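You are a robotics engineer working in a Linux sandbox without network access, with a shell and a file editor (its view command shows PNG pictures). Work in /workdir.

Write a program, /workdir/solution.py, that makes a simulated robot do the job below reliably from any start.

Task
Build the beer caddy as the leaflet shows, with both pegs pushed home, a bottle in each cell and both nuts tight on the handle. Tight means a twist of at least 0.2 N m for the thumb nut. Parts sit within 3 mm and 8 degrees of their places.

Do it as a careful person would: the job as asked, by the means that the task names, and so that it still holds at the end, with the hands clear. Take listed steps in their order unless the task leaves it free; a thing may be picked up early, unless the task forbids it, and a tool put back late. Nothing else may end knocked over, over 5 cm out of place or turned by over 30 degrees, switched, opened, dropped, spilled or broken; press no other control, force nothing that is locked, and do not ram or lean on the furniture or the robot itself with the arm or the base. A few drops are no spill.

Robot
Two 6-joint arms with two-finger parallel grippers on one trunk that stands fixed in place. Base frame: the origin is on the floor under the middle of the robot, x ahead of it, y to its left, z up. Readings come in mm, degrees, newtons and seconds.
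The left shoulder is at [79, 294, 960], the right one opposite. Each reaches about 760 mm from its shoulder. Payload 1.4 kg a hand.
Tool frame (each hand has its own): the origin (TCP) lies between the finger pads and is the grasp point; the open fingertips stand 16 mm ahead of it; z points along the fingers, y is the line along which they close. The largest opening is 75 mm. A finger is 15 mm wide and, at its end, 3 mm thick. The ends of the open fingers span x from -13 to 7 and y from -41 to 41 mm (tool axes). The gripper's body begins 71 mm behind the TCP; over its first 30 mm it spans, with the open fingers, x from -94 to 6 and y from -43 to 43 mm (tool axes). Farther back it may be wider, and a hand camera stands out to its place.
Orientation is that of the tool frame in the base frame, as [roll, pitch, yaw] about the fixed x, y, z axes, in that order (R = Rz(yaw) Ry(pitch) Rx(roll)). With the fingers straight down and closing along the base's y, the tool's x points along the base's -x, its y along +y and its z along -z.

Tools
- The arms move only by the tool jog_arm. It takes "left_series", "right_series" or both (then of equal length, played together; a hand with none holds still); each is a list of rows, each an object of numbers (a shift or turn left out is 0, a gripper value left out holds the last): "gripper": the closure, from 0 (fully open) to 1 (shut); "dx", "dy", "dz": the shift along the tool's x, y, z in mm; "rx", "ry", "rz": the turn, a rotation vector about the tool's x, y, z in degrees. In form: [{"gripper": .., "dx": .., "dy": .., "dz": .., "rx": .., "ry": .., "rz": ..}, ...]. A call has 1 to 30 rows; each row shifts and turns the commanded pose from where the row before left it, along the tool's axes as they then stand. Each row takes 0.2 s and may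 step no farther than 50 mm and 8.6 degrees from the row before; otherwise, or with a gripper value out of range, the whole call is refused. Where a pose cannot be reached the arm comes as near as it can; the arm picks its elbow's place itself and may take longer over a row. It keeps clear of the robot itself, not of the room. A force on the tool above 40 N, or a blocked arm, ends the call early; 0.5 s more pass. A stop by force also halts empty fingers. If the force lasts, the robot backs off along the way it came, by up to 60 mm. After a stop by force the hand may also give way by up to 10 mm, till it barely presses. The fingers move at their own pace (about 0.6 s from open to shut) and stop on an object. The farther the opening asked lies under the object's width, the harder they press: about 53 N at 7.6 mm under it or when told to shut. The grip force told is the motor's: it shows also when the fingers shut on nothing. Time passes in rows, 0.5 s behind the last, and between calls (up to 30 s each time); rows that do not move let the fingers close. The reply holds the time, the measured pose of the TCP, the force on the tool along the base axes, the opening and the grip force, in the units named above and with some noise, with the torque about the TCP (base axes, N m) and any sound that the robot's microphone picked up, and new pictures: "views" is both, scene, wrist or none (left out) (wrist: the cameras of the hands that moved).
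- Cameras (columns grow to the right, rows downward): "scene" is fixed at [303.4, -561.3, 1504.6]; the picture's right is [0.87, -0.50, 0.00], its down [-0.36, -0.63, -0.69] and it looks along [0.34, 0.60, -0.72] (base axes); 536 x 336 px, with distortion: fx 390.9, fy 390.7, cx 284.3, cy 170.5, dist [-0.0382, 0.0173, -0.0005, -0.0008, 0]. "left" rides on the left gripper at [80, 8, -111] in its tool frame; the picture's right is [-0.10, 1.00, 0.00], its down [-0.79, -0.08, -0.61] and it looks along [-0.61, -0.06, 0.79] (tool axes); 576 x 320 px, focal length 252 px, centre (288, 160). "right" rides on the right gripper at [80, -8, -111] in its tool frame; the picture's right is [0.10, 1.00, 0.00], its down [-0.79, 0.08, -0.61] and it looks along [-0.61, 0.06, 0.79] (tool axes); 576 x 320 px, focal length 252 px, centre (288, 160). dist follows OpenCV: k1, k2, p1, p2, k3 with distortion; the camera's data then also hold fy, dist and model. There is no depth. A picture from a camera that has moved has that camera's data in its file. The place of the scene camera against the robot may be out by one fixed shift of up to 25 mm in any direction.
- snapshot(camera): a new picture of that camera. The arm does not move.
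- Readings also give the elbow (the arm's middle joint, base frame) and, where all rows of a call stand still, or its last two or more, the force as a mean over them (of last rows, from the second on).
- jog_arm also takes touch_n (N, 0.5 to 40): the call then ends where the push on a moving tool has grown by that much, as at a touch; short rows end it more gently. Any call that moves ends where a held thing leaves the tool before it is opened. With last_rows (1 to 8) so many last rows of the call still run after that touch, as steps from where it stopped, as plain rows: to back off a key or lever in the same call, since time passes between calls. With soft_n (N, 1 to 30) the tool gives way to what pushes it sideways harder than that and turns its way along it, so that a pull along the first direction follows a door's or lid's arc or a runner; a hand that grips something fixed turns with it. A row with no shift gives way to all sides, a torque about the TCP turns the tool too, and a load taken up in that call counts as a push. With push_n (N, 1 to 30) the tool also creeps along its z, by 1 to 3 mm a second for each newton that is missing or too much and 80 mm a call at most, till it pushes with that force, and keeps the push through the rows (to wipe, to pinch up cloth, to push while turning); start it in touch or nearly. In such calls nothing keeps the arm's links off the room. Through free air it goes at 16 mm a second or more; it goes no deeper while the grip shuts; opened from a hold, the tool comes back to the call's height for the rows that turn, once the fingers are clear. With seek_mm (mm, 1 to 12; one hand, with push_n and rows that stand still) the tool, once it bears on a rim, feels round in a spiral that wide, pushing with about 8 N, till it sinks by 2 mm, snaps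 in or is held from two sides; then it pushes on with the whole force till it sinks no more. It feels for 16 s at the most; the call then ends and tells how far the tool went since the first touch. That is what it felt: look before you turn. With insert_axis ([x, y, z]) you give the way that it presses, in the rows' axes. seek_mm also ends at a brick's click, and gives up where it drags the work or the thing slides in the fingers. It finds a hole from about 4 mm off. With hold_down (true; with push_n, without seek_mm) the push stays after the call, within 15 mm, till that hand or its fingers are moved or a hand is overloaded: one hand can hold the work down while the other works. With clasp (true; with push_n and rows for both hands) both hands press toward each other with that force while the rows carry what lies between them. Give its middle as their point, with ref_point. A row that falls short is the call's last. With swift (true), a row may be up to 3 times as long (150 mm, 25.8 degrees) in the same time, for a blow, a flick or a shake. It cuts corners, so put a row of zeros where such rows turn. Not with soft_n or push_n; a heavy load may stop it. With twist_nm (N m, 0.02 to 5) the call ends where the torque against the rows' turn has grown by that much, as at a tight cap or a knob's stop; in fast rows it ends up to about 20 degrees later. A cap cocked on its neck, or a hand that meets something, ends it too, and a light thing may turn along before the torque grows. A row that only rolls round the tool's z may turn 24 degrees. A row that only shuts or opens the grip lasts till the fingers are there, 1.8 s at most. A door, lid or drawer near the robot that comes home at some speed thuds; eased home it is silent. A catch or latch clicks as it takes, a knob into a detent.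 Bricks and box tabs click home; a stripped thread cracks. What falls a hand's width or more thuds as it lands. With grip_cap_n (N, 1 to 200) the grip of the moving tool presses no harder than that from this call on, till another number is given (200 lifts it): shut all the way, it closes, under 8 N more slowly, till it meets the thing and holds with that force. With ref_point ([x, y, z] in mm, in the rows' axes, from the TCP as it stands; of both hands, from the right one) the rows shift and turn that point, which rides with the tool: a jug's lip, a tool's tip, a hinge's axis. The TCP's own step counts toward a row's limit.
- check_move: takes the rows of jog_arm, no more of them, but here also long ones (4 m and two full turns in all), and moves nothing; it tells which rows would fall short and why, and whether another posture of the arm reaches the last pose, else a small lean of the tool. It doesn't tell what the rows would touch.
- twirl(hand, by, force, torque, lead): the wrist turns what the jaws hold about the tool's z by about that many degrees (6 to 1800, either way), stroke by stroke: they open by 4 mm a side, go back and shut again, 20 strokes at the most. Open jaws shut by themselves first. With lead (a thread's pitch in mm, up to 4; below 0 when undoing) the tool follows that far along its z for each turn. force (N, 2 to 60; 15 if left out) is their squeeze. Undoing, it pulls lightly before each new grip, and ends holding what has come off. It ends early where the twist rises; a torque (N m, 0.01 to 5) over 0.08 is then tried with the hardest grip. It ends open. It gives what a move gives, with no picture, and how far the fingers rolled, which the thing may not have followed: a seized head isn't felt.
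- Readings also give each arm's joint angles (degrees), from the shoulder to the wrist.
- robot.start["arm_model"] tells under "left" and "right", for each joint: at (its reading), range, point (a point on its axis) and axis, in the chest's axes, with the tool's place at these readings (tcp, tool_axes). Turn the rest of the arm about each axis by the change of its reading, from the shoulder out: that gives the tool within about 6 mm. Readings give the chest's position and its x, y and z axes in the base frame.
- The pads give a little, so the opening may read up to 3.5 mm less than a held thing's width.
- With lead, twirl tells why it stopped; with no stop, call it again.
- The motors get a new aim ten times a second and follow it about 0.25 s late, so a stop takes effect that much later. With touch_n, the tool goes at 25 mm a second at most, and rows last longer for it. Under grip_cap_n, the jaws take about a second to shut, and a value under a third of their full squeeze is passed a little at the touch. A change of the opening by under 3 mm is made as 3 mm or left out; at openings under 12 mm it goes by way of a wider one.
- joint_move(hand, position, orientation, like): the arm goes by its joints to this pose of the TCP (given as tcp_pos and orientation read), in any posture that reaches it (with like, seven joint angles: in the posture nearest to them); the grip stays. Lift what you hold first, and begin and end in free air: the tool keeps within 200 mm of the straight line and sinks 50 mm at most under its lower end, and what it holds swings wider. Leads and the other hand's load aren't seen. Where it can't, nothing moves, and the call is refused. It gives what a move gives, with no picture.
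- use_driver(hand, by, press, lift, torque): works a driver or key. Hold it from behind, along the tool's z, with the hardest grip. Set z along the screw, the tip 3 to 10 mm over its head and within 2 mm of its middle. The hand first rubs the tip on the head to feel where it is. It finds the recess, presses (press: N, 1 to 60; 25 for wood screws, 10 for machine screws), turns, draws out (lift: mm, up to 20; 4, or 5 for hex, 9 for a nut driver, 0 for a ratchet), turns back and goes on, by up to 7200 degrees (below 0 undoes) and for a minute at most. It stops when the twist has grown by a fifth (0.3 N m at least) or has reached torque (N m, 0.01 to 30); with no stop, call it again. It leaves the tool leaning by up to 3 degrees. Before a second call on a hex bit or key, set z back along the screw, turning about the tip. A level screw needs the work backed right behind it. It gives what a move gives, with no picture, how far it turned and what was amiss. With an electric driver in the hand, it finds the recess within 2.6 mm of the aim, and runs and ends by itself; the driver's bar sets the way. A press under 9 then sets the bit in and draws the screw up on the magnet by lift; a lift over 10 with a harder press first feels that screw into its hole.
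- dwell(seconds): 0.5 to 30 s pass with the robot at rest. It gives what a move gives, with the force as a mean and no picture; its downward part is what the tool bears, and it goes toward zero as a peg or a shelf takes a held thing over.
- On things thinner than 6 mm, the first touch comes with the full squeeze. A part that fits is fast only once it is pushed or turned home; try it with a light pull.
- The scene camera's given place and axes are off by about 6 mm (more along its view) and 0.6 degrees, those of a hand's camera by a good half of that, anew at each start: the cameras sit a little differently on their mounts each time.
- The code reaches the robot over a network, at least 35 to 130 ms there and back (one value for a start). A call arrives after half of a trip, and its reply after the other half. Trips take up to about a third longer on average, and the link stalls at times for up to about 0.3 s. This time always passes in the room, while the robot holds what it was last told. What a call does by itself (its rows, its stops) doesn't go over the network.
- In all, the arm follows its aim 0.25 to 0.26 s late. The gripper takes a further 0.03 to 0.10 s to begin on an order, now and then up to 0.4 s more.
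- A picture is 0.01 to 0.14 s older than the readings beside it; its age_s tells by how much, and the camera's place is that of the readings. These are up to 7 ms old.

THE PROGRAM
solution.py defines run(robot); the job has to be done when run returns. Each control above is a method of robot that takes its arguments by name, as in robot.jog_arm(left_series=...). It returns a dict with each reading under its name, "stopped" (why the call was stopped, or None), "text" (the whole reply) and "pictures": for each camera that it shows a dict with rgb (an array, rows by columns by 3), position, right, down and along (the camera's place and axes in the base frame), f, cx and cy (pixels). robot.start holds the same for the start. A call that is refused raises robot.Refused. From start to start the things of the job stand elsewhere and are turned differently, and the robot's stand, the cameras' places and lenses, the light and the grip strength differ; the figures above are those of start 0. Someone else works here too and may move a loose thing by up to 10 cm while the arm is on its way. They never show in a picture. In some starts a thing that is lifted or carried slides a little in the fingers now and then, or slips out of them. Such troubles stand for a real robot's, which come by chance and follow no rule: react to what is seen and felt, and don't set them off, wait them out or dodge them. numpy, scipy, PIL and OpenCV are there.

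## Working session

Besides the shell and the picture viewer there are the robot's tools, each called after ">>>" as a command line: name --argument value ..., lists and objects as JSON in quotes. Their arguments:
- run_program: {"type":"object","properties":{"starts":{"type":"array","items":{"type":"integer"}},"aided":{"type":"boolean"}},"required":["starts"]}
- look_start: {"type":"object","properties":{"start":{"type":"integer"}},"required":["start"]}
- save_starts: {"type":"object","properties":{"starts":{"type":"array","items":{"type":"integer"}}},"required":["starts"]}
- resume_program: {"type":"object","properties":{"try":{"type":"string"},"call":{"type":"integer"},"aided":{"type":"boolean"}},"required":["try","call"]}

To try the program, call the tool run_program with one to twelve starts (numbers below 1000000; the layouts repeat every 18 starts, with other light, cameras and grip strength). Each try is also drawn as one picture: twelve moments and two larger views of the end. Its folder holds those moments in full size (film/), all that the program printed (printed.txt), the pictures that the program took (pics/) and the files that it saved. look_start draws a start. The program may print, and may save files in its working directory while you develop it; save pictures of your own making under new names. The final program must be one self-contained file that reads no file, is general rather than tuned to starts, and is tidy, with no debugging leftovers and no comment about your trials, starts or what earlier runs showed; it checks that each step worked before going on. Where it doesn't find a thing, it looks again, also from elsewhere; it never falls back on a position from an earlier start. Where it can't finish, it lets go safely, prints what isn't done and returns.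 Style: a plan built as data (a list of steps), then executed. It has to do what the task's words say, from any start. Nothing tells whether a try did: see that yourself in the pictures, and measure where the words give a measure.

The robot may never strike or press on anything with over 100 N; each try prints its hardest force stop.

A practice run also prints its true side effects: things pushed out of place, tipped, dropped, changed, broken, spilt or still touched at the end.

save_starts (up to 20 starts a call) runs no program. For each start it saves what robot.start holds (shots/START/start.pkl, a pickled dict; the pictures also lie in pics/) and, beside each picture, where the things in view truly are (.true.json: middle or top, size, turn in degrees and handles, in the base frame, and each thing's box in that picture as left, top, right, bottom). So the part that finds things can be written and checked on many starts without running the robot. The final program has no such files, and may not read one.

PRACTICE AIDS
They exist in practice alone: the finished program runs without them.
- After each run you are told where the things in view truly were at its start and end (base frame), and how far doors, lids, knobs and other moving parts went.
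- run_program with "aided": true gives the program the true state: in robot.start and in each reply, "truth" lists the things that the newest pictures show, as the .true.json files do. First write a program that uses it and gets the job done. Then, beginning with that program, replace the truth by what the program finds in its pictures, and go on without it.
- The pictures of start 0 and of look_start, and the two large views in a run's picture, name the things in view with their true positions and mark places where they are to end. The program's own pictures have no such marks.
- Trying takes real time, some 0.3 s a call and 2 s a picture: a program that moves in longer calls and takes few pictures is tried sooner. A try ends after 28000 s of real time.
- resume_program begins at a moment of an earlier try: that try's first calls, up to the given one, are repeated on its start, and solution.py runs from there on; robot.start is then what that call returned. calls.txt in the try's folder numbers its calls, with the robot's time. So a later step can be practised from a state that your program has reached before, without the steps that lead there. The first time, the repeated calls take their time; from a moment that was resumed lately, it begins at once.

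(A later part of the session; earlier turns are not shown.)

View /workdir/runs/054_start72/film.png

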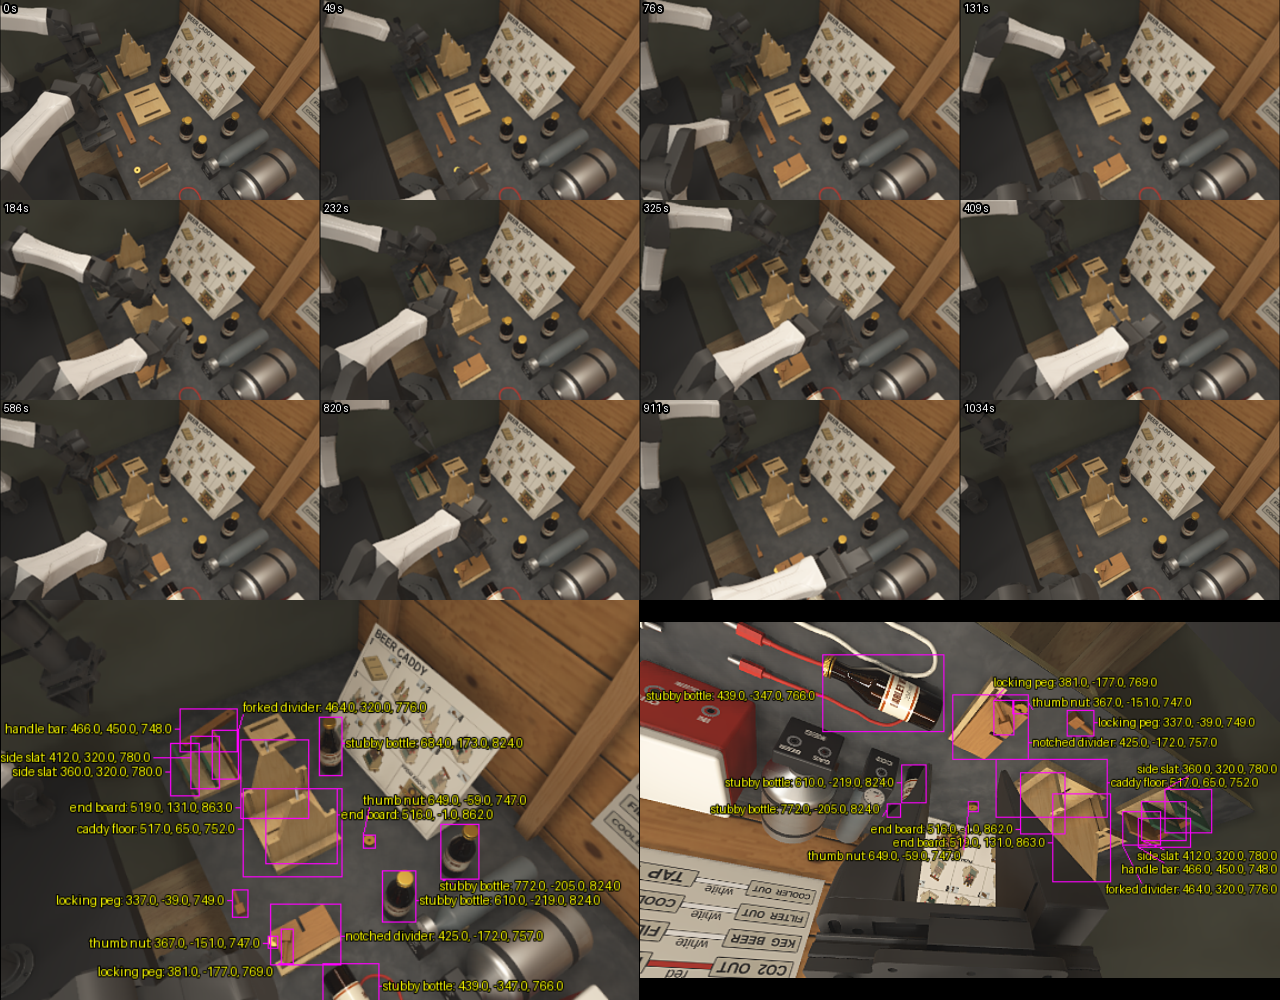

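View /workdir/runs/054_start79/film.png

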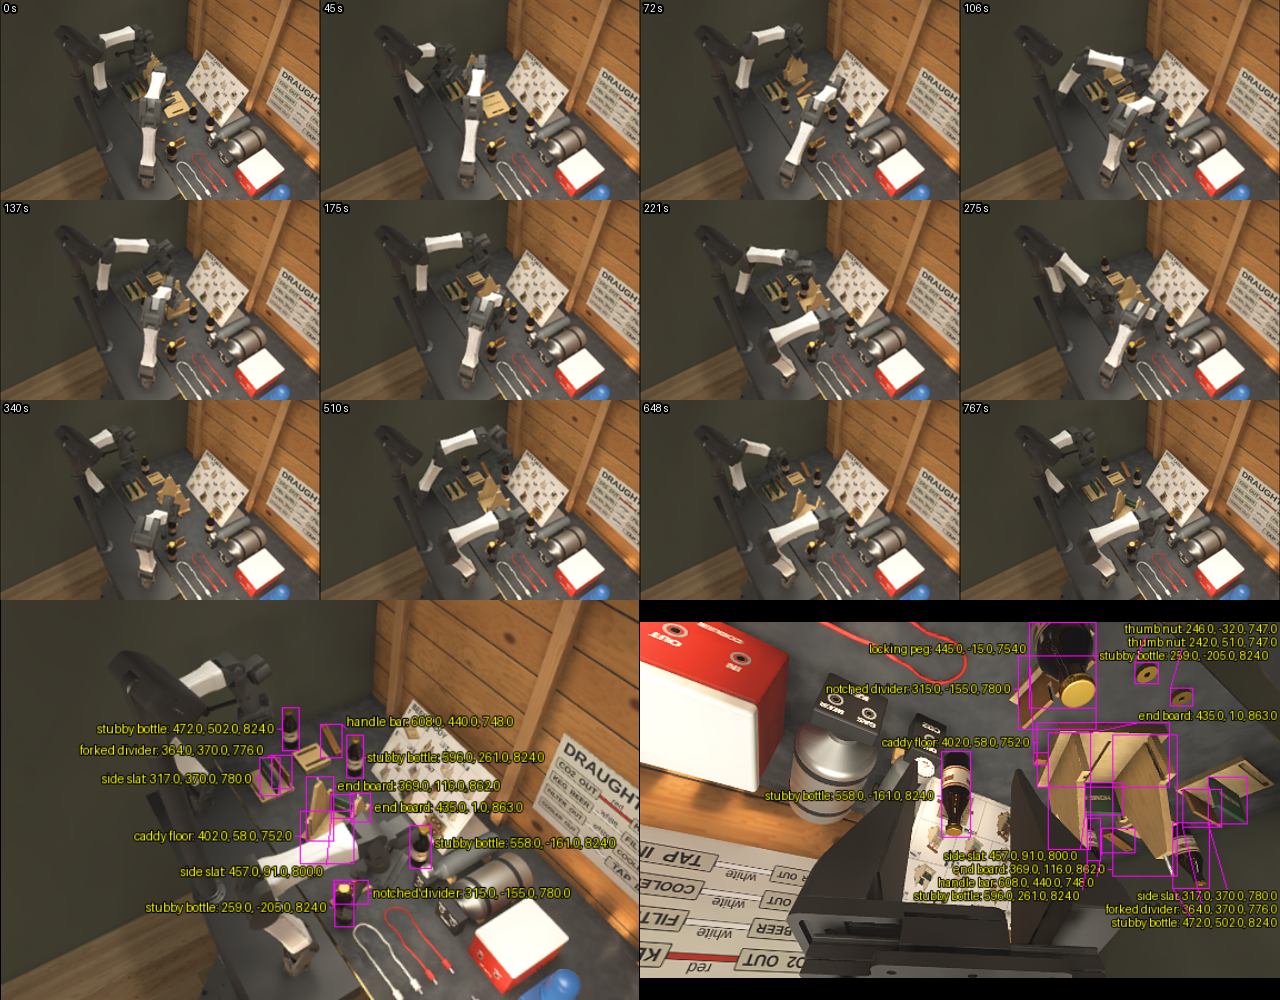

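```bash
cd /workdir && cat src/p9_bench.py
```

```text
# ---------------------------------------------------------------- work on the bench

GRIPPED = np.array([1.2, 0.25, 1.2, 0.4, 1.2, 0.4])  # doubt about a part in the fingers, along the tool's axes
# Points over the worktop that a search has to see: just above it, and as high as a bottle's cap.
GRID = np.mgrid[WORKTOP[0, 0] + 15:WORKTOP[1, 0]:28, WORKTOP[0, 1]:WORKTOP[1, 1]:28, 12:166:150].reshape(3, -1).T


class Bench:
    """Finds, takes, moves and sets down things."""

    def __init__(self, robot):
        self.arms = Arms(robot)
        self.world = self.arms.world
        self.unseen, self.vain_looks = np.ones(len(GRID)), 0
        self.site, self.reserved, self.uses = None, [], {}
        views = {hand: View(robot.start["pictures"][hand]) for hand in HANDS}
        for hand in HANDS:
            self.look(hand, view=views[hand])
        find_missing(self.world, "left", views["left"])

    @property
    def floor(self):
        return self.world.all("floor")[0]

    @property
    def grid(self):
        return apply(AHEAD if self.world.bench is None else self.world.bench, GRID)

    def check_grip(self, hand):
        """Tells whether a hand has lost what it held; over its rack or seat, a part mostly falls back into that."""
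        world, thing = self.world, self.world.held(hand)
        if thing is None or holds(thing.kind, world.opening[hand]):
            return False
        parent, pose, seat = thing.berth
        if parent and norm((world.pose(parent) @ pose - world.pose(thing))[:2, 3]) < 20:
            world.put(thing, parent, pose, spread(1, z=1, tilt=0.7, yaw=0.7))
            thing.seat = seat
        else:
            self.lose(thing)
        self.release(hand, thing.kind)
        return True

    def look(self, hand, watched=(), view=None):
        world = self.world
        if any([self.check_grip(holder) for holder in HANDS]):
            raise Changed("a part has slipped out of the fingers")
        scores = absorb(world, hand, view or self.arms.picture(hand), watched)
        if watched and any(floor.misses >= 4 for floor in world.all("floor")):
            raise Changed("the caddy is not where it was")
        if world.bench is not None:
            camera = world.pose(world.camera[hand])
            nearness = np.minimum(300 / np.linalg.norm(self.grid - camera[:3, 3], axis=1), 1) ** 2
            self.unseen *= 1 - 0.8 * nearness * Outlook(world, hand).shown(camera, self.grid)
        return scores

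    def go_to_any(self, hand, choices):
        """Goes to the first of some sets of joint angles to which there is a way; tells whether there was one."""
        for joints in choices[:16:5]:
            with contextlib.suppress(NoWay):
                self.arms.travel(hand, joints)
                return True
        return False

    def view_from(self, hand, choices, watched=()):
        return self.look(hand, watched) if self.go_to_any(hand, choices) else {}

    def face(self, thing, eye=None):
        """Takes a hand to where it sees a thing well, by default the nearest free one; gives that hand."""
        world, point = self.world, apply(self.world.pose(thing), thing.shape.corners.mean(0))
        eye = eye or min(HANDS, key=lambda hand: (bool(world.held(hand)), norm(point - arm_base(hand))))
        self.go_to_any(eye, Outlook(world, eye).on_pair(thing, [self.floor], point, np.array([1, 1, 1, 0.3, 0.3, 0])))
        return eye

    def rest(self, hand):
        pose = frame((265, 320 * side_of(hand), 1050), pointing(-25 * side_of(hand), 18))
        joints = self.world.joints_to(hand, pose)
        if norm(joints - self.world.joints[hand]) > 8 and not self.world.held(hand):
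            self.arms.travel(hand, joints)
            self.look(hand)

    def make_room(self, hand):
        """Takes the other arm out of the way; if this one hems it in, this one goes first."""
        try:
            self.rest(other(hand))
        except NoWay:
            self.arms.withdraw(hand)
            self.rest(hand)
            self.rest(other(hand))

    def reach(self, hand, tools, opening=None):
        """Takes the tool to the first of some poses, with the other arm clear of them all."""
        world = self.world
        joints = [world.joints_to(hand, tool) for tool in tools]
        space = Room(world, hand, opening)
        passed = [*np.linspace(world.joints[hand], joints[0], 8), *joints]
        if min(space.gaps(angles)[space.other_arm].min() for angles in passed) < 30:
            self.make_room(hand)
        try:
            self.arms.travel(hand, joints[0], opening)
        except NoWay:
            self.make_room(hand)
            self.arms.travel(hand, joints[0], opening)

    def search(self, kinds):
        """Takes one more look for things of these kinds, at what has been seen least."""
        world = self.world
        points, known = self.grid, len(world.things)
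        wanted = self.unseen * np.where(GRID[:, 2] > 100, "bottle" in kinds, kinds != ["bottle"])
        free = [hand for hand in HANDS if not world.held(hand)]
        weights = {hand: wanted * soft(side_of(hand) * points[:, 1] + 60, 50) for hand in free}
        hand = max(free, key=lambda hand: weights[hand].sum() * world.random.uniform(0.6, 1))
        self.unseen **= 0.75
        self.view_from(hand, Outlook(world, hand).on_points(points, weights[hand] ** 2))
        self.vain_looks = (self.vain_looks + 1) * (len(world.things) <= known)

    def find(self, kind):
        """Looks about while parts are missing, longest for those that are needed now, and checks each new find."""
        world = self.world
        while True:
            kinds = sorted({part_of(sought.members[-1][0]) for sought in missing(world)})
            needed = {"end board", "floor", "bottle"} & set(kinds) or kind in kinds and not stock(world, kind)
            if kinds and self.vain_looks < (25 if needed else 10):
                self.search(kinds)
            elif needed:
                self.vain_looks, world.bottles = 0, len(world.all("bottle"))
                raise Trouble("not found: " + ", ".join(kinds))
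            elif doubtful(world):
                thing = doubtful(world)[0]
                with contextlib.suppress(Changed):
                    self.confirm(self.face(thing), thing)
                thing.found_from = None
            else:
                return

    def survey(self, _seats):
        """Finds the parts; then both cameras learn their places anew on all of them, so that no early mismatch lasts."""
        world = self.world
        self.find("floor")
        world.distrust()
        for thing in world.things:
            if thing.parent is None:
                unsettle(world, thing, 3)
        for count, hand in enumerate(HANDS * 5):
            if count < 4 or is_adrift(world, hand):
                points = skins([(thing.shape, world.pose(thing)) for thing in world.things if not is_loose(thing)], 40.0)
                weights = np.concatenate([np.full(len(own), world.random.random() / len(own) ** 0.7) for own in points])
                self.view_from(hand, Outlook(world, hand).on_points(np.vstack(points), weights))
        if any(is_adrift(world, hand) for hand in HANDS):
            raise Changed("the cameras do not agree on where the parts are")

    def lose(self, thing):
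        """Gives up a thing's place; it will be looked for, first round where it was."""
        away = np.linalg.norm(self.grid[:, :2] - self.world.pose(thing)[:2, 3], axis=1)
        self.unseen, self.vain_looks = np.maximum(self.unseen, 0.15 + np.exp(-(away / 120) ** 2)), 0
        self.world.fallen.add(part_of(thing.kind))
        if thing in self.world.things:
            self.world.things.remove(thing)

    def confirm(self, hand, thing, least=0.44):
        """Looks at a thing that is about to be taken, allowing that it may have been moved."""
        world, view = self.world, self.arms.picture(hand)
        loose = thing.parent is None
        for width in (1, 7):
            if loose:
                world.loosen(thing, ON_BENCH * [width, width, 1, 1, 1, 1.5 * width])
            agreement, outline = self.look(hand, [thing], view).get(thing, (1, 0))
            if thing not in world.things:
                break
            if loose and part_of(thing.kind) in world.fallen and change_lie(world, hand, view, thing):
                raise Changed(f"the {part_of(thing.kind)} does not lie as it seemed to")
            if agreement > min(least if loose else 0.2, (outline - 5) / 25) or thing.seat:
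                return
        self.lose(thing)
        self.look(hand, view=view)
        raise Changed(f"the {thing.kind} is not where it was")

    def grasp(self, move):
        """Shuts the fingers on the thing of a move."""
        world, arms, hand, thing = self.world, self.arms, move.hand, move.thing
        handling = HANDLING[thing.kind]
        turn = inv(world.pose(thing)) @ min(alike(thing.kind, world.pose(thing)),
                                            key=lambda pose: norm(difference(pose, move.take.pose)[1]))
        self.reach(hand, move.take.tools, handling.width + handling.play)
        for mm, least in ((20, 0.44), (0, 0.34)):  # close by, the thing lies in the hand's shadow
            self.confirm(hand, thing, least)
            tool = world.pose(thing) @ turn @ move.grip
            shift, twist = difference(move.take.tools[1], tool)
            if norm(shift) > 9 or norm(twist) > 9:
                raise Changed(f"the {thing.kind} has been moved")
            arms.line(hand, *([backed(tool, 42)] * (mm > 0)), backed(tool, mm), mm=8 if mm else 4, free=mm > 0)
        arms.settle(hand, tool, 2.0, 2)
        width, thing.grip = arms.grip(hand, 0), move.grip
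        if not holds(thing.kind, width):
            arms.grip(hand, handling.width + handling.play)
            arms.line(hand, backed(arms.tool(hand), 45))
            raise Changed(f"the fingers shut to {width:.1f} mm instead of holding the {thing.kind}")
        return turn

    def note_grip(self, hand, thing, slip=np.eye(4), doubt=1.0):
        """Starts afresh on how a thing sits in the fingers."""
        self.world.put(thing, self.world.tool[hand], slip @ inv(thing.grip), EXACT)
        self.world.loosen(thing, doubt * GRIPPED, self.arms.tool(hand))

    def take(self, move):
        """Takes a thing and lifts it free; one that has entered its seat stays in it."""
        world, arms, hand, thing = self.world, self.arms, move.hand, move.thing
        turn = self.grasp(move)
        seat, thing.berth = thing.seat, (thing.parent, thing.pose, thing.seat)
        started = seat and is_started(seat, thing.pose)
        shift, twist = difference(frame(), inv(arms.tool(hand)) @ world.pose(thing) @ turn @ move.grip)
        self.note_grip(hand, thing, frame(shift * [1, 0, 1], from_rotvec(twist * [0, 1, 0])))
        thing.seat = None
        if not started:
            way = -(seat.entry + 10) * world.pose(self.floor)[:3, :3] @ seat.way if seat else HANDLING[thing.kind].rise * UP
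            arms.line(hand, shifted(arms.tool(hand), way), mm=6, free=False)
        self.look(hand)

    def release(self, hand, kind):
        """Takes the strain off an arm and opens its fingers."""
        with contextlib.suppress(Trouble):
            self.arms.follow(hand, [self.world.joints[hand]], free=False)
        self.arms.grip(hand, HANDLING[kind].width + HANDLING[kind].play, grip_cap_n=200)

    def let_go(self, hand, kind):
        self.release(hand, kind)
        self.arms.withdraw(hand)

    def lower(self, move):
        """Carries a held thing to the spot of a move, until it touches the bench."""
        world, arms, hand, thing, spot = self.world, self.arms, move.hand, move.thing, move.give.pose
        self.reach(hand, [raised(spot, HANDLING[thing.kind].rise) @ inv(thing.pose), *move.give.tools])
        world.loosen(thing, SLID, arms.tool(hand))
        self.look(hand)
        arms.line(hand, raised(spot, 8) @ inv(thing.pose), mm=8)
        arms.line(hand, raised(spot, -1.5) @ inv(thing.pose), mm=3, free=False)

    def set_down(self, move):
        world, hand, thing = self.world, move.hand, move.thing
        self.lower(move)
        there = world.pose(thing)
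        world.put(thing, None, flat(*there[:2, 3], move.give.pose[2, 3], yaw_of(there)), ON_BENCH * [3, 3, 1, 1, 1, 4])
        self.let_go(hand, thing.kind)
        self.look(hand, [thing])

    def tip_over(self, thing):
        """Brings a fallen part one side nearer to the way in which it has to lie."""
        world, arms, kind = self.world, self.arms, thing.kind
        move = tipping_for(world, thing, self.reserved) or tipping_for(world, thing, ())
        if move is None:
            return self.park(thing, uses=[Move(0, hand, None, grip, None, None)
                                          for _, grip in HANDLING[kind].grips for hand in HANDS])
        if move.take.blockers:
            return self.park(move.take.blockers[0], arm_space(world, move.hand, kind, move.take.tools))
        self.take(move)
        self.lower(move)
        thing.kind, pose = toppled(kind, shifted(move.give.pose, (world.pose(thing) - move.give.pose)[:3, 3]))
        world.put(thing, None, pose, ON_BENCH * [8, 8, 1, 1, 1, 10])
        self.release(move.hand, kind)
        arms.line(move.hand, backed(arms.tool(move.hand), 45), mm=4, free=False)
        self.confirm(move.hand, thing)

    def park(self, thing, taboo=(), uses=None, depth=0):
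        """Moves a thing out of the way, or to where one of the given moves can take it."""
        later, needed = uses or self.uses.get(thing.kind, []), uses is not None
        choices = [(self.reserved + list(taboo), needed), (taboo, needed)] + [(self.reserved, False)] * needed
        move = next(filter(None, (parking_for(self.world, thing, bodies, later, strict, self.site)
                                  for bodies, strict in choices)), None)
        if move is None:
            if thing.parent is None:
                self.confirm(self.face(thing), thing)
                self.give_way(thing)
            raise NoWay(f"there is no place to which the {thing.kind} can be moved")
        if move.take and move.take.blockers and depth < 3:
            bodies = arm_space(self.world, move.hand, thing.kind, move.take.tools)
            return self.park(move.take.blockers[0], list(taboo) + bodies, depth=depth + 1)
        if move.take:
            self.take(move)
        self.set_down(move)

    def give_way(self, thing):
        """Slides the caddy off a thing that it hems in, once no nearer approach has helped."""
        world, now = self.world, self.world.pose(self.floor)
        if world.margin > 1 or within_grasp(world, thing):
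            return
        for site in (shifted(now, mm * rot("z", angle)[:, 0]) for mm in (50, 90) for angle in (0, 45, -45, 90, -90)):
            moves = slides_between(world, self.floor, now, site) if within_grasp(world, thing, site) else []
            if moves and not moves[0].take.blockers:
                return self.slide(moves[0])

    def reserve(self, *stages):
        """Notes, for each site and its seats, the space that the caddy and the hands will need, and the grips that suit."""
        self.site, self.reserved, self.uses = stages[-1][0], [], {}
        for site, seats in stages:
            self.reserved.append((SHAPES["turning space"], site))
            for seat, moves in zip(seats, rehearse(self.world, self.floor, site, seats)):
                for move in moves[:1]:
                    self.reserved += arm_space(self.world, move.hand, seat.kind, move.give.tools[::2] + move.take.tools[:2])
                self.uses[seat.kind] = sorted(self.uses.get(seat.kind, []) + moves[:4], key=lambda move: move.cost)

    def slide(self, move):
        """Slides the caddy along the path of a move."""
        world, arms, hand, floor = self.world, self.arms, move.hand, self.floor
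        self.grasp(move)
        in_hand, path = inv(arms.tool(hand)) @ world.pose(floor), move.give.pose
        try:
            arms.drag(hand, [pose @ inv(path[0]) @ world.pose(floor) for pose in path[1:]], in_hand)
        finally:
            there = arms.tool(hand) @ in_hand
            flip = 180 * (move.thing is floor and yaw_of(there) < 0)
            world.put(floor, None, flat(*there[:2, 3], BENCH_Z, yaw_of(there) + flip), ON_BENCH * [4, 4, 1, 1, 1, 3])
            self.let_go(hand, move.thing.kind)
        self.look(hand)

    def slide_to(self, site):
        """Slides the caddy to a site; what lies in its path, or would be hemmed in by it, is moved first."""
        world = self.world
        for _ in range(12):
            self.find("floor")
            moves = slides_between(world, self.floor, world.pose(self.floor), site)
            if not moves:
                break
            near = [thing for thing in filter(is_loose, world.things) if norm(thing.pose[:2, 3] - site[:2, 3]) < 220]
            blockers = moves[0].take.blockers or [
                thing for thing in near if not within_grasp(world, thing, site) and within_grasp(world, thing)]
            if not blockers:
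                return self.slide(moves[0])
            taboo = arm_space(self.world, moves[0].hand, moves[0].thing.kind, moves[0].take.tools[::2])
            self.park(blockers[0], taboo + [(SHAPES["turning space"], pose) for pose in moves[0].give.pose])
        raise Changed("the caddy's path is not free")

    def move_caddy(self, seats):
        """Brings the caddy to where the arms can serve the next seats; tells whether it had to be moved."""
        world = self.world
        self.find("floor")
        early = list(itertools.takewhile(lambda seat: seat.kind in ("end board", "peg"), seats))
        for_pegs = any(seat.kind == "peg" and not lodger(world, seat) for seat in early)
        route = route_to(world, self.floor, sites_for(world, self.floor, early if for_pegs else seats[:6], for_pegs))
        if route is None:
            raise NoWay("there is no place for the caddy that the arms can reach")
        goal = route[-1] if route else world.pose(self.floor)
        if for_pegs:
            self.reserve((goal, early), (site_at(world, *usual_site(world, False)[0]), seats[len(early):]))
        else:
            self.reserve((goal, seats))
        for site in route:
            self.slide_to(site)
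            shift, turn = difference(site, world.pose(self.floor))
            if norm(shift) > 30 or norm(turn) > 15:
                raise Changed("the caddy has not followed the hand")
        return bool(route)
```

```bash
cd /workdir && grep -n "UNSEEN\|\.bottles" src/*.py; sed -n '/^def missing/,$p' src/p5_finding.py; sed -n '1,/^def /p' src/p5_finding.py; sed -n '/^class Outlook/,/^def \|^class [^O]/p' src/p6_planning.py src/p7_motion.py src/p8_handling.py; ls runs/054_start72/pics | head -40
```

```text
src/p4_world.py:50:        self.bottles = 4  # how many are thought to stand about
src/p6_planning.py:17:UNSEEN = Shape().box(*WORKTOP.T, (0, 168), GREY).finish()
src/p6_planning.py:95:        unseen = [(UNSEEN, world.bench)] * (sum(bottle.found_from is None for bottle in world.all("bottle")) < world.bottles)
src/p6_planning.py:97:            unseen = [(UNSEEN, raised(AHEAD, 75))]
src/p9_bench.py:127:                self.vain_looks, world.bottles = 0, len(world.all("bottle"))
def missing(world):
    parts = [part_of(thing.kind) for thing in world.things]
    return [sought for sought in SOUGHT for kind in [sought.members[-1][0]]
            if parts.count(part_of(kind)) < sought.count and (kind not in LIES or part_of(kind) in world.fallen)]


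def doubtful(world):
    return [thing for thing in world.things if thing.found_from is not None]


def find_missing(world, hand, view):
    """Looks through a view for all that has not been found yet or has been lost."""
    hits = None
    for sought in missing(world):
        while sought in missing(world):
            camera = world.pose(world.camera[hand])
            if hits is None:
                grid = np.mgrid[1:view.size[1]:3, 1:view.size[0]:3]
                coarse = cast(view, camera, world.bodies(hand)[1], grid[::-1].reshape(2, -1).T.astype(float))
                fine = np.ix_(np.arange(view.size[1]) // 3, np.arange(view.size[0]) // 3)
                hits = Hits(*(column.reshape(grid[0].shape)[fine] for column in coarse[:3]), None, None)
                colours = colour_maps(view, hits.material == GREY)
            guesses = colour_guesses(world, view, camera, sought, colours[sought.material], hits)
            if not any(try_guess(world, hand, view, sought, *guess) for guess in itertools.islice(guesses, 4)):
                break
            hits = None


def change_lie(world, hand, view, thing):
    """Tries each way in which a fallen part may lie at its place; tells whether a view bears out another one."""
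    kind, pose, before = thing.kind, thing.pose, world.snapshot()
    found = [(0.6, kind, before)]
    for lie in [lie for lie in SHAPES if part_of(lie) == part_of(kind)]:
        for turn in range(0, 360, 30) if lie == "nut on its rim" else (0, 0):
            thing.kind, thing.pose = lie, resting(lie, pose @ flat(0, 0, 0, turn))
            world.loosen(thing, ON_BENCH * [5, 5, 1, 1, 1, 12 if lie == "nut on its rim" else 2])
            agreement, outline = world.fit(hand, view, [thing]).get(thing, (0, 0))
            same = lie == kind and abs(wrap(yaw_of(thing.pose) - yaw_of(pose))) < 30
            found.append(((agreement + 0.04 * same) * (outline > 12), lie, before if same else world.snapshot()))
            world.restore(before)
    log('   lies',[(lie,round(max(e[0] for e in found if e[1]==lie),2)) for lie in {e[1] for e in found}])
    _, thing.kind, best = max(found, key=lambda entry: entry[0])
    world.restore(best)
    return best is not before


def is_loose(thing):
    return thing.parent is None and thing.kind not in RACKS and thing.kind != "floor"


def members(world, root):
    return [root] + [thing for thing in world.things if thing.parent is root]


def root_of(world, thing):
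    """The thing on the bench, or in a hand, that carries this one."""
    return root_of(world, thing.parent) if thing.parent in world.things else thing


def mean_score(scores, things):
    """The mean agreement of some things, and the amount of their outline."""
    agreement, outline = np.array([(0, 1e-6)] + [scores[thing] for thing in things if thing in scores]).T
    return np.average(agreement, weights=outline), outline.sum()


def unsettle(world, root, mm):
    """Allows that a thing has slid by so much, on the bench or between the fingers."""
    if root.parent is None:
        world.loosen(root, ON_BENCH * [mm, mm, 1, 1, 1, mm])
    else:
        world.loosen(root, SLID * mm / 2, world.pose(root.parent))


def fit_widely(world, hand, view, group, flex=0.0):
    """Fits a group; what agrees badly is tried again with more doubt, and the better fit is kept.

    flex is the share of that doubt that also falls on the camera's own place. What the hand itself holds
    is not tried again, since its camera looks along the way in which that slides."""
    before, families = world.snapshot(), {}
    for thing in group:
        families.setdefault(root_of(world, thing), []).append(thing)
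    scores = world.fit(hand, view, group)
    for mm in (4, 12):
        poor = [root for root, family in families.items() if root is not world.held(hand)
                for agreement, outline in [mean_score(scores, family)] if agreement < 0.58 and outline > 8]
        if not poor:
            break
        best, doubted = world.snapshot(), sum((families[root] for root in poor), [])
        world.restore(before)
        world.loosen(world.flex[hand], FLEX * mm * flex)
        for root in poor:
            unsettle(world, root, mm)
        wider = world.fit(hand, view, group)
        if (mean_score(wider, doubted)[0] > max(mean_score(scores, doubted)[0] + 0.1, 0.5)
                and mean_score(wider, group)[0] > mean_score(scores, group)[0]):
            scores = wider
        else:
            world.restore(best)
    return scores


def refind(world, hand, view, root):
    """Tries places all round for a thing that a view does not show where it was; gives the scores at the best one."""
    family, before, found = members(world, root), world.snapshot(), [(0.0, {}, world.snapshot())]
    for offset in np.vstack([ring(25, 6), ring(52, 12), ring(82, 18)]):
        root.pose = shifted(root.pose, (*offset, 0))
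        unsettle(world, root, 9)
        scores = world.fit(hand, view, family)
        agreement, outline = mean_score(scores, family)
        found.append(((agreement - 0.58) * (outline > 20) * outline, scores, world.snapshot()))
        world.restore(before)
    _, scores, best = max(found, key=lambda entry: entry[0])
    world.restore(best)
    return scores


def fit_together(world, hand, view, things):
    """Fits things all at once, in several tries; the best one is kept only if much of their outline agrees."""
    before, found = world.snapshot(), [(8.0, {}, world.snapshot())]
    for _ in range(5 * bool(things)):
        scores = world.fit(hand, view, things)
        merit = sum(max(agreement - 0.6, -0.12) * outline for agreement, outline in scores.values())
        found.append((merit, scores, world.snapshot()))
        world.restore(before)
        if not scores or mean_score(scores, things)[0] > 0.76:
            break
    _, scores, best = max(found, key=lambda entry: entry[0])
    world.restore(best)
    return scores


def absorb(world, hand, view, watched=()):
    """Learns what a view shows; gives the agreement and the outline seen for each thing in it."""
    if world.held(hand) is None and world.opening[hand] > 15:
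        world.fit(hand, view, world.fingers[hand], 0.6)
    steady = [thing for thing in world.things if thing not in watched and not is_loose(thing)]
    loose = [thing for thing in world.things if thing not in watched and is_loose(thing)]
    if is_adrift(world, hand):
        scores, loose = fit_together(world, hand, view, steady + loose), []
    else:
        scores = fit_widely(world, hand, view, steady, 0.17)
    for floor in world.all("floor"):
        agreement, outline = mean_score(scores, members(world, floor))
        if agreement < 0.3 and outline > 15 and members(world, floor)[1:]:
            scores |= refind(world, hand, view, floor)
    for thing in [*watched, *loose]:
        scores.update(world.fit(hand, view, [thing]) if thing.seat else fit_widely(world, hand, view, [thing]))
    for root in [thing for thing in world.things if thing.parent is None]:
        family = members(world, root)
        agreement, outline = mean_score(scores, family)
        if agreement > 0.5:
            root.misses = 0
            if root in doubtful(world) and outline > 6 and norm(world.pose(world.camera[hand])[:3, 3] - root.found_from) > 80:
                root.found_from = None
        elif agreement < 0.33 and outline > 6:
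            root.misses += 2 if agreement < 0.15 and outline > 40 else 1
        as_found = any([kind for kind, *_ in sought.members] == [thing.kind for thing in family] for sought in SOUGHT)
        if root.misses >= 2 and as_found:
            world.things = [thing for thing in world.things if thing not in family]
    find_missing(world, hand, view)
    world.bench = world.pose(world.all("slat rack")[0]) if world.all("slat rack") else None
    return scores


# ---------------------------------------------------------------- finding and following things

# What is looked for: its colour, how many there are, the turns to try, and its members as
# (kind, x, y, z, yaw). The parts that stand in racks are looked for together with their racks.
Sought = namedtuple("Sought", "material count yaws members")
SOUGHT = [
    Sought(GREEN, 1, range(-9, 10, 3), [
        ("slat rack", 0, 0, 0, 0), ("slat", -52, 0, 4, -90), ("slat", 0, 0, 4, -90),
        ("forked divider", 52, 0, 4, -90), ("board rack", 183, 20, 0, 0),
        ("end board", 183, -12, 4, 90), ("end board", 183, 52, 4, -90)]),
    Sought(PALE, 1, range(0, 180, 9), [("floor", 0, 0, 0, 0)]),
    Sought(BROWN, 1, range(-15, 16, 5), [("divider stand", 0, 0, 0, 0), ("notched divider", 0, 0, 4, 0)]),
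    Sought(BRASS, 4, [0], [("bottle", 0, 0, 0, 0)]),
    Sought(BROWN, 1, range(0, 180, 6), [("handle", 0, 0, 0, 0)]),
    Sought(BROWN, 2, range(0, 360, 15), [("peg", 0, 0, 9, 0)]),
    Sought(BRASS, 2, [0], [("nut", 0, 0, 0, 0)]),
    Sought(BRASS, 2, [0], [("upturned nut", 0, 0, 0, 0)]),
    Sought(BRASS, 2, range(0, 360, 30), [("nut on its rim", 0, 0, 12.5, 0)]),
    Sought(BROWN, 1, range(0, 180, 6), [("handle on its side", 0, 0, 0, 0)]),
]
RACKS = ("slat rack", "board rack", "divider stand")
WORKTOP = np.array([(-112.0, -660.0), (385.0, 225.0)])  # corners, from the slat rack's middle
AHEAD = flat(390, 290, BENCH_Z)  # until that rack is found: puts the worktop squarely before the robot
ON_BENCH = spread(1, z=0.04, tilt=0.03, yaw=0.7)  # how a thing slides on the bench
SLID = np.array([1.5, 0.02, 1.5, 0.05, 2.0, 0.05])  # how it slides between the fingers, along the tool's axes


def soft(values, width):
class Outlook:
    """Chooses from where a hand's camera is to look."""

    def __init__(self, world, hand, **room):
        self.world, self.hand, self.room = world, hand, Room(world, hand, **room)
        self.mount, self.solids = world.camera[hand].pose, Solids(Room(world, hand).bodies + [(TRUNK, frame())])
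        self.screen = Solids([(shape, inv(self.mount) @ pose) for shape, pose in self.room.gripper[:3] + self.room.load])

    def shown(self, camera, points):
        local = apply(inv(camera), points)
        shown = (np.abs(local[:, :2]) < local[:, 2:] * [1.05, 0.57]).all(1) & (local[:, 2] > 50)
        shown[shown] = self.screen.in_sight(np.zeros(3), local[shown])
        shown[shown] = self.solids.in_sight(camera[:3, 3], points[shown])
        return shown

    def telling(self, camera, thing, point):
        """The information that a picture would give on a thing's shift and turn at a point."""
        pose = self.world.pose(thing)
        places, tangents, labels = thing.shape.edge_points(apply(inv(pose), camera[:3, 3]))
        places, tangents = apply(pose, places), tangents @ pose[:3, :3].T
        shown = self.shown(camera, places)
        rays, labels = places[shown] - camera[:3, 3], labels[shown]
        pull = np.cross(unit(rays), tangents[shown]) * 252 / (rays @ camera[:3, 2:3])
        effect = np.c_[pull, np.radians(np.cross(places[shown] - point, pull))]
        weight = thing.shape.spacing / 10 / (0.12 + 0.015 * np.bincount(labels, minlength=1)[labels])
        return (effect.T * weight) @ effect + np.eye(6) * 1e-3

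    def choose(self, point, cost, farthest=420):
        """Joint angles from which the camera faces a point, in the order of their cost."""
        world, random, found = self.world, self.world.random, []

        def judge(sight):
            azimuth, elevation, distance, across, down, roll = sight
            line = rot("z", azimuth) @ rot("y", elevation)
            turn = line @ rot("y", 90) @ rot("z", 90 + roll) @ rot("y", across) @ rot("x", down)
            camera = frame(point - distance * line[:, 0], turn)
            joints = world.joints_to(self.hand, camera @ inv(self.mount))
            if joint_room(joints) > 4 and distance > 110 and self.room.clearance(joints) > 24:
                way = norm((joints - world.joints[self.hand]) * LEVERS)
                found.append((cost(camera) + way / 4000, tuple(sight), joints))

        for _ in range(4000):
            if len(found) < 50:
                judge(random.uniform([-120, 5, 130, -38, -22, -40], [120, 85, farthest, 38, 22, 40]))
        for _ in range(70 * bool(found)):
            best = sorted(found, key=lambda entry: entry[0])[random.integers(min(3, len(found)))]
            judge(best[1] + random.normal(size=6) * [8, 6, 20, 8, 6, 10])
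        return [joints for *_, joints in sorted(found, key=lambda entry: entry[0])]

    def on_pair(self, thing, bases, point, weights):
        """Views that tell most on how a thing's point stands to the others; weights tell what matters."""
        known = np.linalg.inv(self.world.doubt(thing, bases[0], point) + np.eye(6) * 1e-4)

        def cost(camera):
            noise = np.linalg.inv(self.telling(camera, thing, point))
            noise += np.linalg.inv(sum(self.telling(camera, base, point) for base in bases))
            ray = point - camera[:3, 3]
            noise[:3, :3] += (ray @ ray * np.eye(3) + 30 * np.outer(ray, ray)) * 0.0005 ** 2
            return np.log(np.diag(np.linalg.inv(known + np.linalg.inv(noise))) @ np.square(weights)) / 2

        return self.choose(point, cost)

    def on_points(self, points, weights):
        """Views that show most of some points, and from near."""
        def cost(camera):
            nearness = np.minimum(330 / np.linalg.norm(points - camera[:3, 3], axis=1), 1) ** 2
            return -np.log((weights * nearness) @ self.shown(camera, points) + 1e-3)

        return self.choose(points[self.world.random.choice(len(points), p=weights / weights.sum())], cost)


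# ---------------------------------------------------------------- moving the arms

STIFFNESS = np.array([1.4, 1.4, 1.4, 0.175, 0.175, 0.175])  # N m for each degree that a joint trails its aim
FRICTION = np.array([0.27, 0.15, 0.1, 0.52, 0.44, 0.41])  # degrees by which it trails when it bears nothing
BEARING = np.array([0.0, 0.077, 0.06, 0.2, 0.05, 0.02])  # further degrees for each N m that it bears
SAG = np.array([0, -0.2, 0, 0, 0, 0])  # degrees by which a joint's aim is off at rest, until that is learnt
WEIGHTS = {"bottle": 3.9, "end board": 1.4, "nut": 0.5, "slat": 0.4, "handle": 0.4,
           "notched divider": 0.3, "forked divider": 0.3, "peg": 0.05}  # N


def torques(places, axes, point, force):
000_left.json
000_left.png
000_right.json
000_right.png
000_scene.json
000_scene.png
003_left.json
003_left.png
006_left.json
006_left.png
009_left.json
009_left.png
011_right.json
011_right.png
014_left.json
014_left.png
017_left.json
017_left.png
019_left.json
019_left.png
022_left.json
022_left.png
024_right.json
024_right.png
027_left.json
027_left.png
030_left.json
030_left.png
032_left.json
032_left.png
035_right.json
035_right.png
038_left.json
038_left.png
040_right.json
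040_right.png
043_right.json
043_right.png
045_left.json
045_left.png
```

```bash
cd /workdir && sed -n '1,/^class Outlook/p' src/p6_planning.py | head -150; cat sh2.py; head -30 runs/054_start79/calls.txt | tr '\n' ';'
```

```text
# ---------------------------------------------------------------- room to move, ways and viewpoints

LEVERS = np.array([8.0, 8.0, 7.0, 4.5, 3.2, 2.2])  # mm that the hand goes for a degree of each joint
ARMS_APART = 26.0  # the robot keeps this much more between its arms
TRUNK = (Shape().box((-300, 60), span(440), (0, 1100), ROBOT).box((-300, 163), span(1100), (780, 874), ROBOT)
         .box((0, 118), span(104, 300), (874, 1002), ROBOT).box((0, 118), span(104, -300), (874, 1002), ROBOT).finish())
# From the slat rack's middle: the bench; the wall, leaflet, brewing gear and hoses that border the work;
# and the space in which a bottle may stand that has not been found.
BENCH = Shape().box((-112, 600), (-1500, 225), (-60, -9), GREY).finish()
BORDER = (Shape().box((-600, 600), (225, 300), (-700, 900), GREY).box((520, 600), (-1500, 225), (0, 900), GREY)
          .prism([(345, 0), (440, 300), (520, 300), (520, 0)], 1, -500, 90, GREY)
          .box((178, 520), (-1500, -594), (0, 135), GREY).box((215, 520), (-1500, -680), (0, 300), GREY)
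          .box((-66, 118), (-1500, -656), (0, 9), GREY).prism(ring(38, 16, (-27, -656)), 2, 0, 9, GREY)
          .prism(ring(38, 16, (79, -656)), 2, 0, 9, GREY).finish())
UNSEEN = Shape().box(*WORKTOP.T, (0, 168), GREY).finish()


@functools.cache
def skin(shape, spacing):
    """Points all over a shape's surface."""
    points = [shape.corners]
    for piece in shape.solids:
        for a, b, c in piece.corners[ConvexHull(piece.corners).simplices]:
            n = int(2 * max(norm(a - b), norm(b - c), norm(c - a)) / spacing) + 1
            i, j = np.triu_indices(n + 1)
            points.append(a + np.outer(i, b - a) / n + np.outer(j - i, c - a) / n)
    points = np.vstack(points)
    first = np.unique(np.floor(points / spacing), axis=0, return_index=True)[1]
    return np.unique(np.vstack([shape.corners, points[first]]).round(1), axis=0)


def skins(bodies, spacing=11.0):
    return [apply(pose, skin(shape, spacing)) for shape, pose in bodies]


class Solids:
    """Bodies packed for quick questions about distances and lines of sight."""

    def __init__(self, bodies):
        pieces = [(number, piece, pose) for number, (shape, pose) in enumerate(bodies)
                  for piece in shape.solids if piece.material != HOLE]
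        normals = [piece.normals @ pose[:3, :3].T for _, piece, pose in pieces]
        offsets = [piece.offsets + turned @ pose[:3, 3] for (_, piece, pose), turned in zip(pieces, normals)]
        corners = [apply(pose, piece.corners) for _, piece, pose in pieces]
        self.low, self.high = np.array([c.min(0) for c in corners]), np.array([c.max(0) for c in corners])
        self.size, self.owner = len(bodies), np.array([number for number, *_ in pieces])
        self.counts = np.array([len(turned) for turned in normals])
        self.planes = np.c_[np.vstack(normals), -np.concatenate(offsets)].astype(np.float32)

    def near(self, points, reach):
        chosen = ((self.low < points.max(0) + reach) & (self.high > points.min(0) - reach)).all(1)
        counts = self.counts[chosen]
        return self.owner[chosen], self.planes[np.repeat(chosen, self.counts)], np.cumsum(counts) - counts

    def gaps(self, points, most=40.0):
        """For each body, how near the nearest of the points comes to it."""
        owner, planes, starts = self.near(points, most)
        gaps = np.full(self.size, most)
        if len(starts):
            heights = planes[:, :3] @ points.T.astype(np.float32) + planes[:, 3:]
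            np.minimum.at(gaps, owner, np.maximum.reduceat(heights, starts).min(1))
        return gaps

    def in_sight(self, eye, points):
        _, planes, starts = self.near(np.vstack([points, eye]), 0)
        if not len(starts):
            return np.ones(len(points), bool)
        rate = planes[:, :3] @ (points - eye - 2 * unit(points - eye)).T.astype(np.float32)
        cross = -(planes[:, :3] @ eye + planes[:, 3])[:, None] / np.where(np.abs(rate) < 1e-6, 1e-6, rate)
        entry = np.maximum.reduceat(np.where(rate < 0, cross, 0), starts)
        leave = np.minimum.reduceat(np.where(rate >= 0, cross, 1), starts)
        return ~(np.maximum(entry, 0) < np.minimum(leave, 1)).any(0)


class Room:
    """The space that one arm has among all that it must not touch.

    loaded: with what the hand carries; others: the joint angles to reckon with for the other arm."""

    def __init__(self, world, hand, opening=None, ignore=(), extra=(), loaded=True, others=None):
        self.world, self.hand, held = world, hand, world.held(hand)
        self.load = [(held.shape, held.pose)] if held and loaded else []
        self.gripper = gripper_bodies(hand, world.opening[hand] if opening is None else opening)
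        self.parts = skins(self.gripper + self.load)
        self.things = [thing for thing in world.things if thing is not held and thing not in ignore]
        self.bodies = [(thing.shape, world.pose(thing)) for thing in self.things] + list(extra)
        arm = [body for joints in ([world.joints[other(hand)]] if others is None else others)
               for body in world.arm_bodies(other(hand), joints, world.opening[other(hand)])]
        self.other_arm = slice(len(self.bodies), len(self.bodies) + len(arm))
        self.bodies += arm
        if world.bench is not None:
            self.bodies += [(BORDER, world.bench), (BENCH, world.bench)]
        unseen = [(UNSEEN, world.bench)] * (sum(bottle.found_from is None for bottle in world.all("bottle")) < world.bottles)
        if world.bench is None:
            unseen = [(UNSEEN, raised(AHEAD, 75))]
        self.solids, self.trunk = Solids(self.bodies + unseen), Solids([(TRUNK, frame())])
        self.overlooked = None

    def overlook(self, thing):
        """Until further notice, this thing is the one to be touched."""
        self.overlooked = self.things.index(thing) if thing in self.things else None

    def gaps(self, joints):
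        tool = self.world.tool_for(self.hand, joints)
        _, places, axes = chain(self.hand, joints + self.world.offsets[self.hand])
        wrist = apply(link_frame(places[3], places[4], axes[1]), skin(SHAPES["wrist"], 16.0))
        links = np.vstack([np.linspace(places[2], places[3], 7), places[4], (places[3] + places[4]) / 2])
        most = 40.0 + ARMS_APART * (self.other_arm.stop > self.other_arm.start)
        gaps = [self.solids.gaps(apply(tool, points), most) for points in self.parts]
        gaps = np.min(gaps + [self.solids.gaps(links, most + 42) - 42, self.solids.gaps(wrist, most + 6) - 6], axis=0)
        gaps[self.other_arm] -= ARMS_APART
        if self.overlooked is not None:
            gaps[self.overlooked] = gaps.max()
        as_read = apply(tool_at(self.hand, joints), np.vstack(self.parts[:4]))  # the robot guards its body by the readings
        return np.append(gaps, min(self.trunk.gaps(as_read)[0] + 2, self.trunk.gaps(links, 85.0)[0] - 45))

    def clearance(self, joints):
        return float(self.gaps(joints).min())

    def judge(self, tools, margin=None):
        """The cost of having the tool at these poses, and the loose things that are in its way."""
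        margin = margin or self.world.margin
        joints = [self.world.joints_to(self.hand, tool) for tool in tools]
        spare = min(map(joint_room, joints))
        if spare < margin - 1.5:
            return np.inf, []
        gaps = np.min([self.gaps(angles) for angles in joints], axis=0)
        loose = [n for n, thing in enumerate(self.things) if is_loose(thing) and gaps[n] < margin + 3]
        free = np.delete(gaps, loose).min()
        cost = 4 / (min(spare, 20) + 1) + 6 / min(free, 20) + 3 * len(loose) if free >= margin else np.inf
        return cost, [self.things[n] for n in loose]

    def way_out(self, joints, enough=24.0, slack=1.5):
        """Joint angles along the line that best leads the hand out of a tight place.

        It bends where a joint's range ends; it may come nearer to a thing by the slack (mm) only."""
        tool, now = self.world.tool_for(self.hand, joints), self.gaps(joints)
        best, back = (min(now.min(), enough), []), -tool[:3, 2]
        limits = np.minimum(JOINT_LOW + [1, 1, 23, 1, 1, 1], joints), np.maximum(JOINT_HIGH - 1, joints)
        for direction in unit(np.vstack([back, UP, back + UP, back + UP + lift(ring(1.5, 8), 2, 0)])):
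            way = []
            while len(way) < 20 and best[0] < enough - len(way) / 5:
                straight = self.world.joints_to(self.hand, shifted(tool, 10 * (len(way) + 1) * direction))
                way = way + [np.clip(straight, *limits)]
                gaps = self.gaps(way[-1])
                if norm(way[-1] - straight) > 20 or (gaps < np.minimum(now, 7) - slack).any():
                    break
                best = max(best, (min(gaps.min(), enough) - len(way) / 5, way), key=lambda entry: entry[0])
from tr import *
import sys
cols=int(sys.argv[1]); size={1:(864,480),2:(864,480),3:(576,320),4:(432,240)}[cols]; ims=[]
for a in sys.argv[2:]:
    d,ns=a.split(':')
    for n in map(int,ns.split(',')):
        im=cv2.resize(cv2.imread(f'runs/{d}/o{n:04d}.jpg'),size,interpolation=cv2.INTER_AREA); cv2.putText(im,d[4:].replace('start','s')+' '+str(n),(4,18),0,0.6,(0,255,255),2); ims.append(im)
sheet(ims,cols,'v/a.png')
1 16.1 s jog_arm;2 17.5 s jog_arm;3 17.6 s snapshot;4 24.7 s jog_arm;5 25.6 s joint_move;6 25.8 s snapshot;7 26.1 s snapshot;8 34.2 s jog_arm;9 34.3 s snapshot;10 34.9 s snapshot;11 38.2 s jog_arm;12 38.3 s snapshot;13 44.6 s jog_arm;14 44.7 s snapshot;15 50.5 s jog_arm;16 50.6 s snapshot;17 61.0 s jog_arm;18 61.1 s snapshot;19 63.1 s jog_arm;20 63.2 s snapshot;21 65.3 s jog_arm;22 66.6 s jog_arm;23 67.8 s jog_arm;24 69.1 s jog_arm;25 71.5 s jog_arm;26 71.6 s snapshot;27 77.9 s jog_arm;28 78.0 s snapshot;29 82.7 s jog_arm;30 83.8 s dwell;
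```

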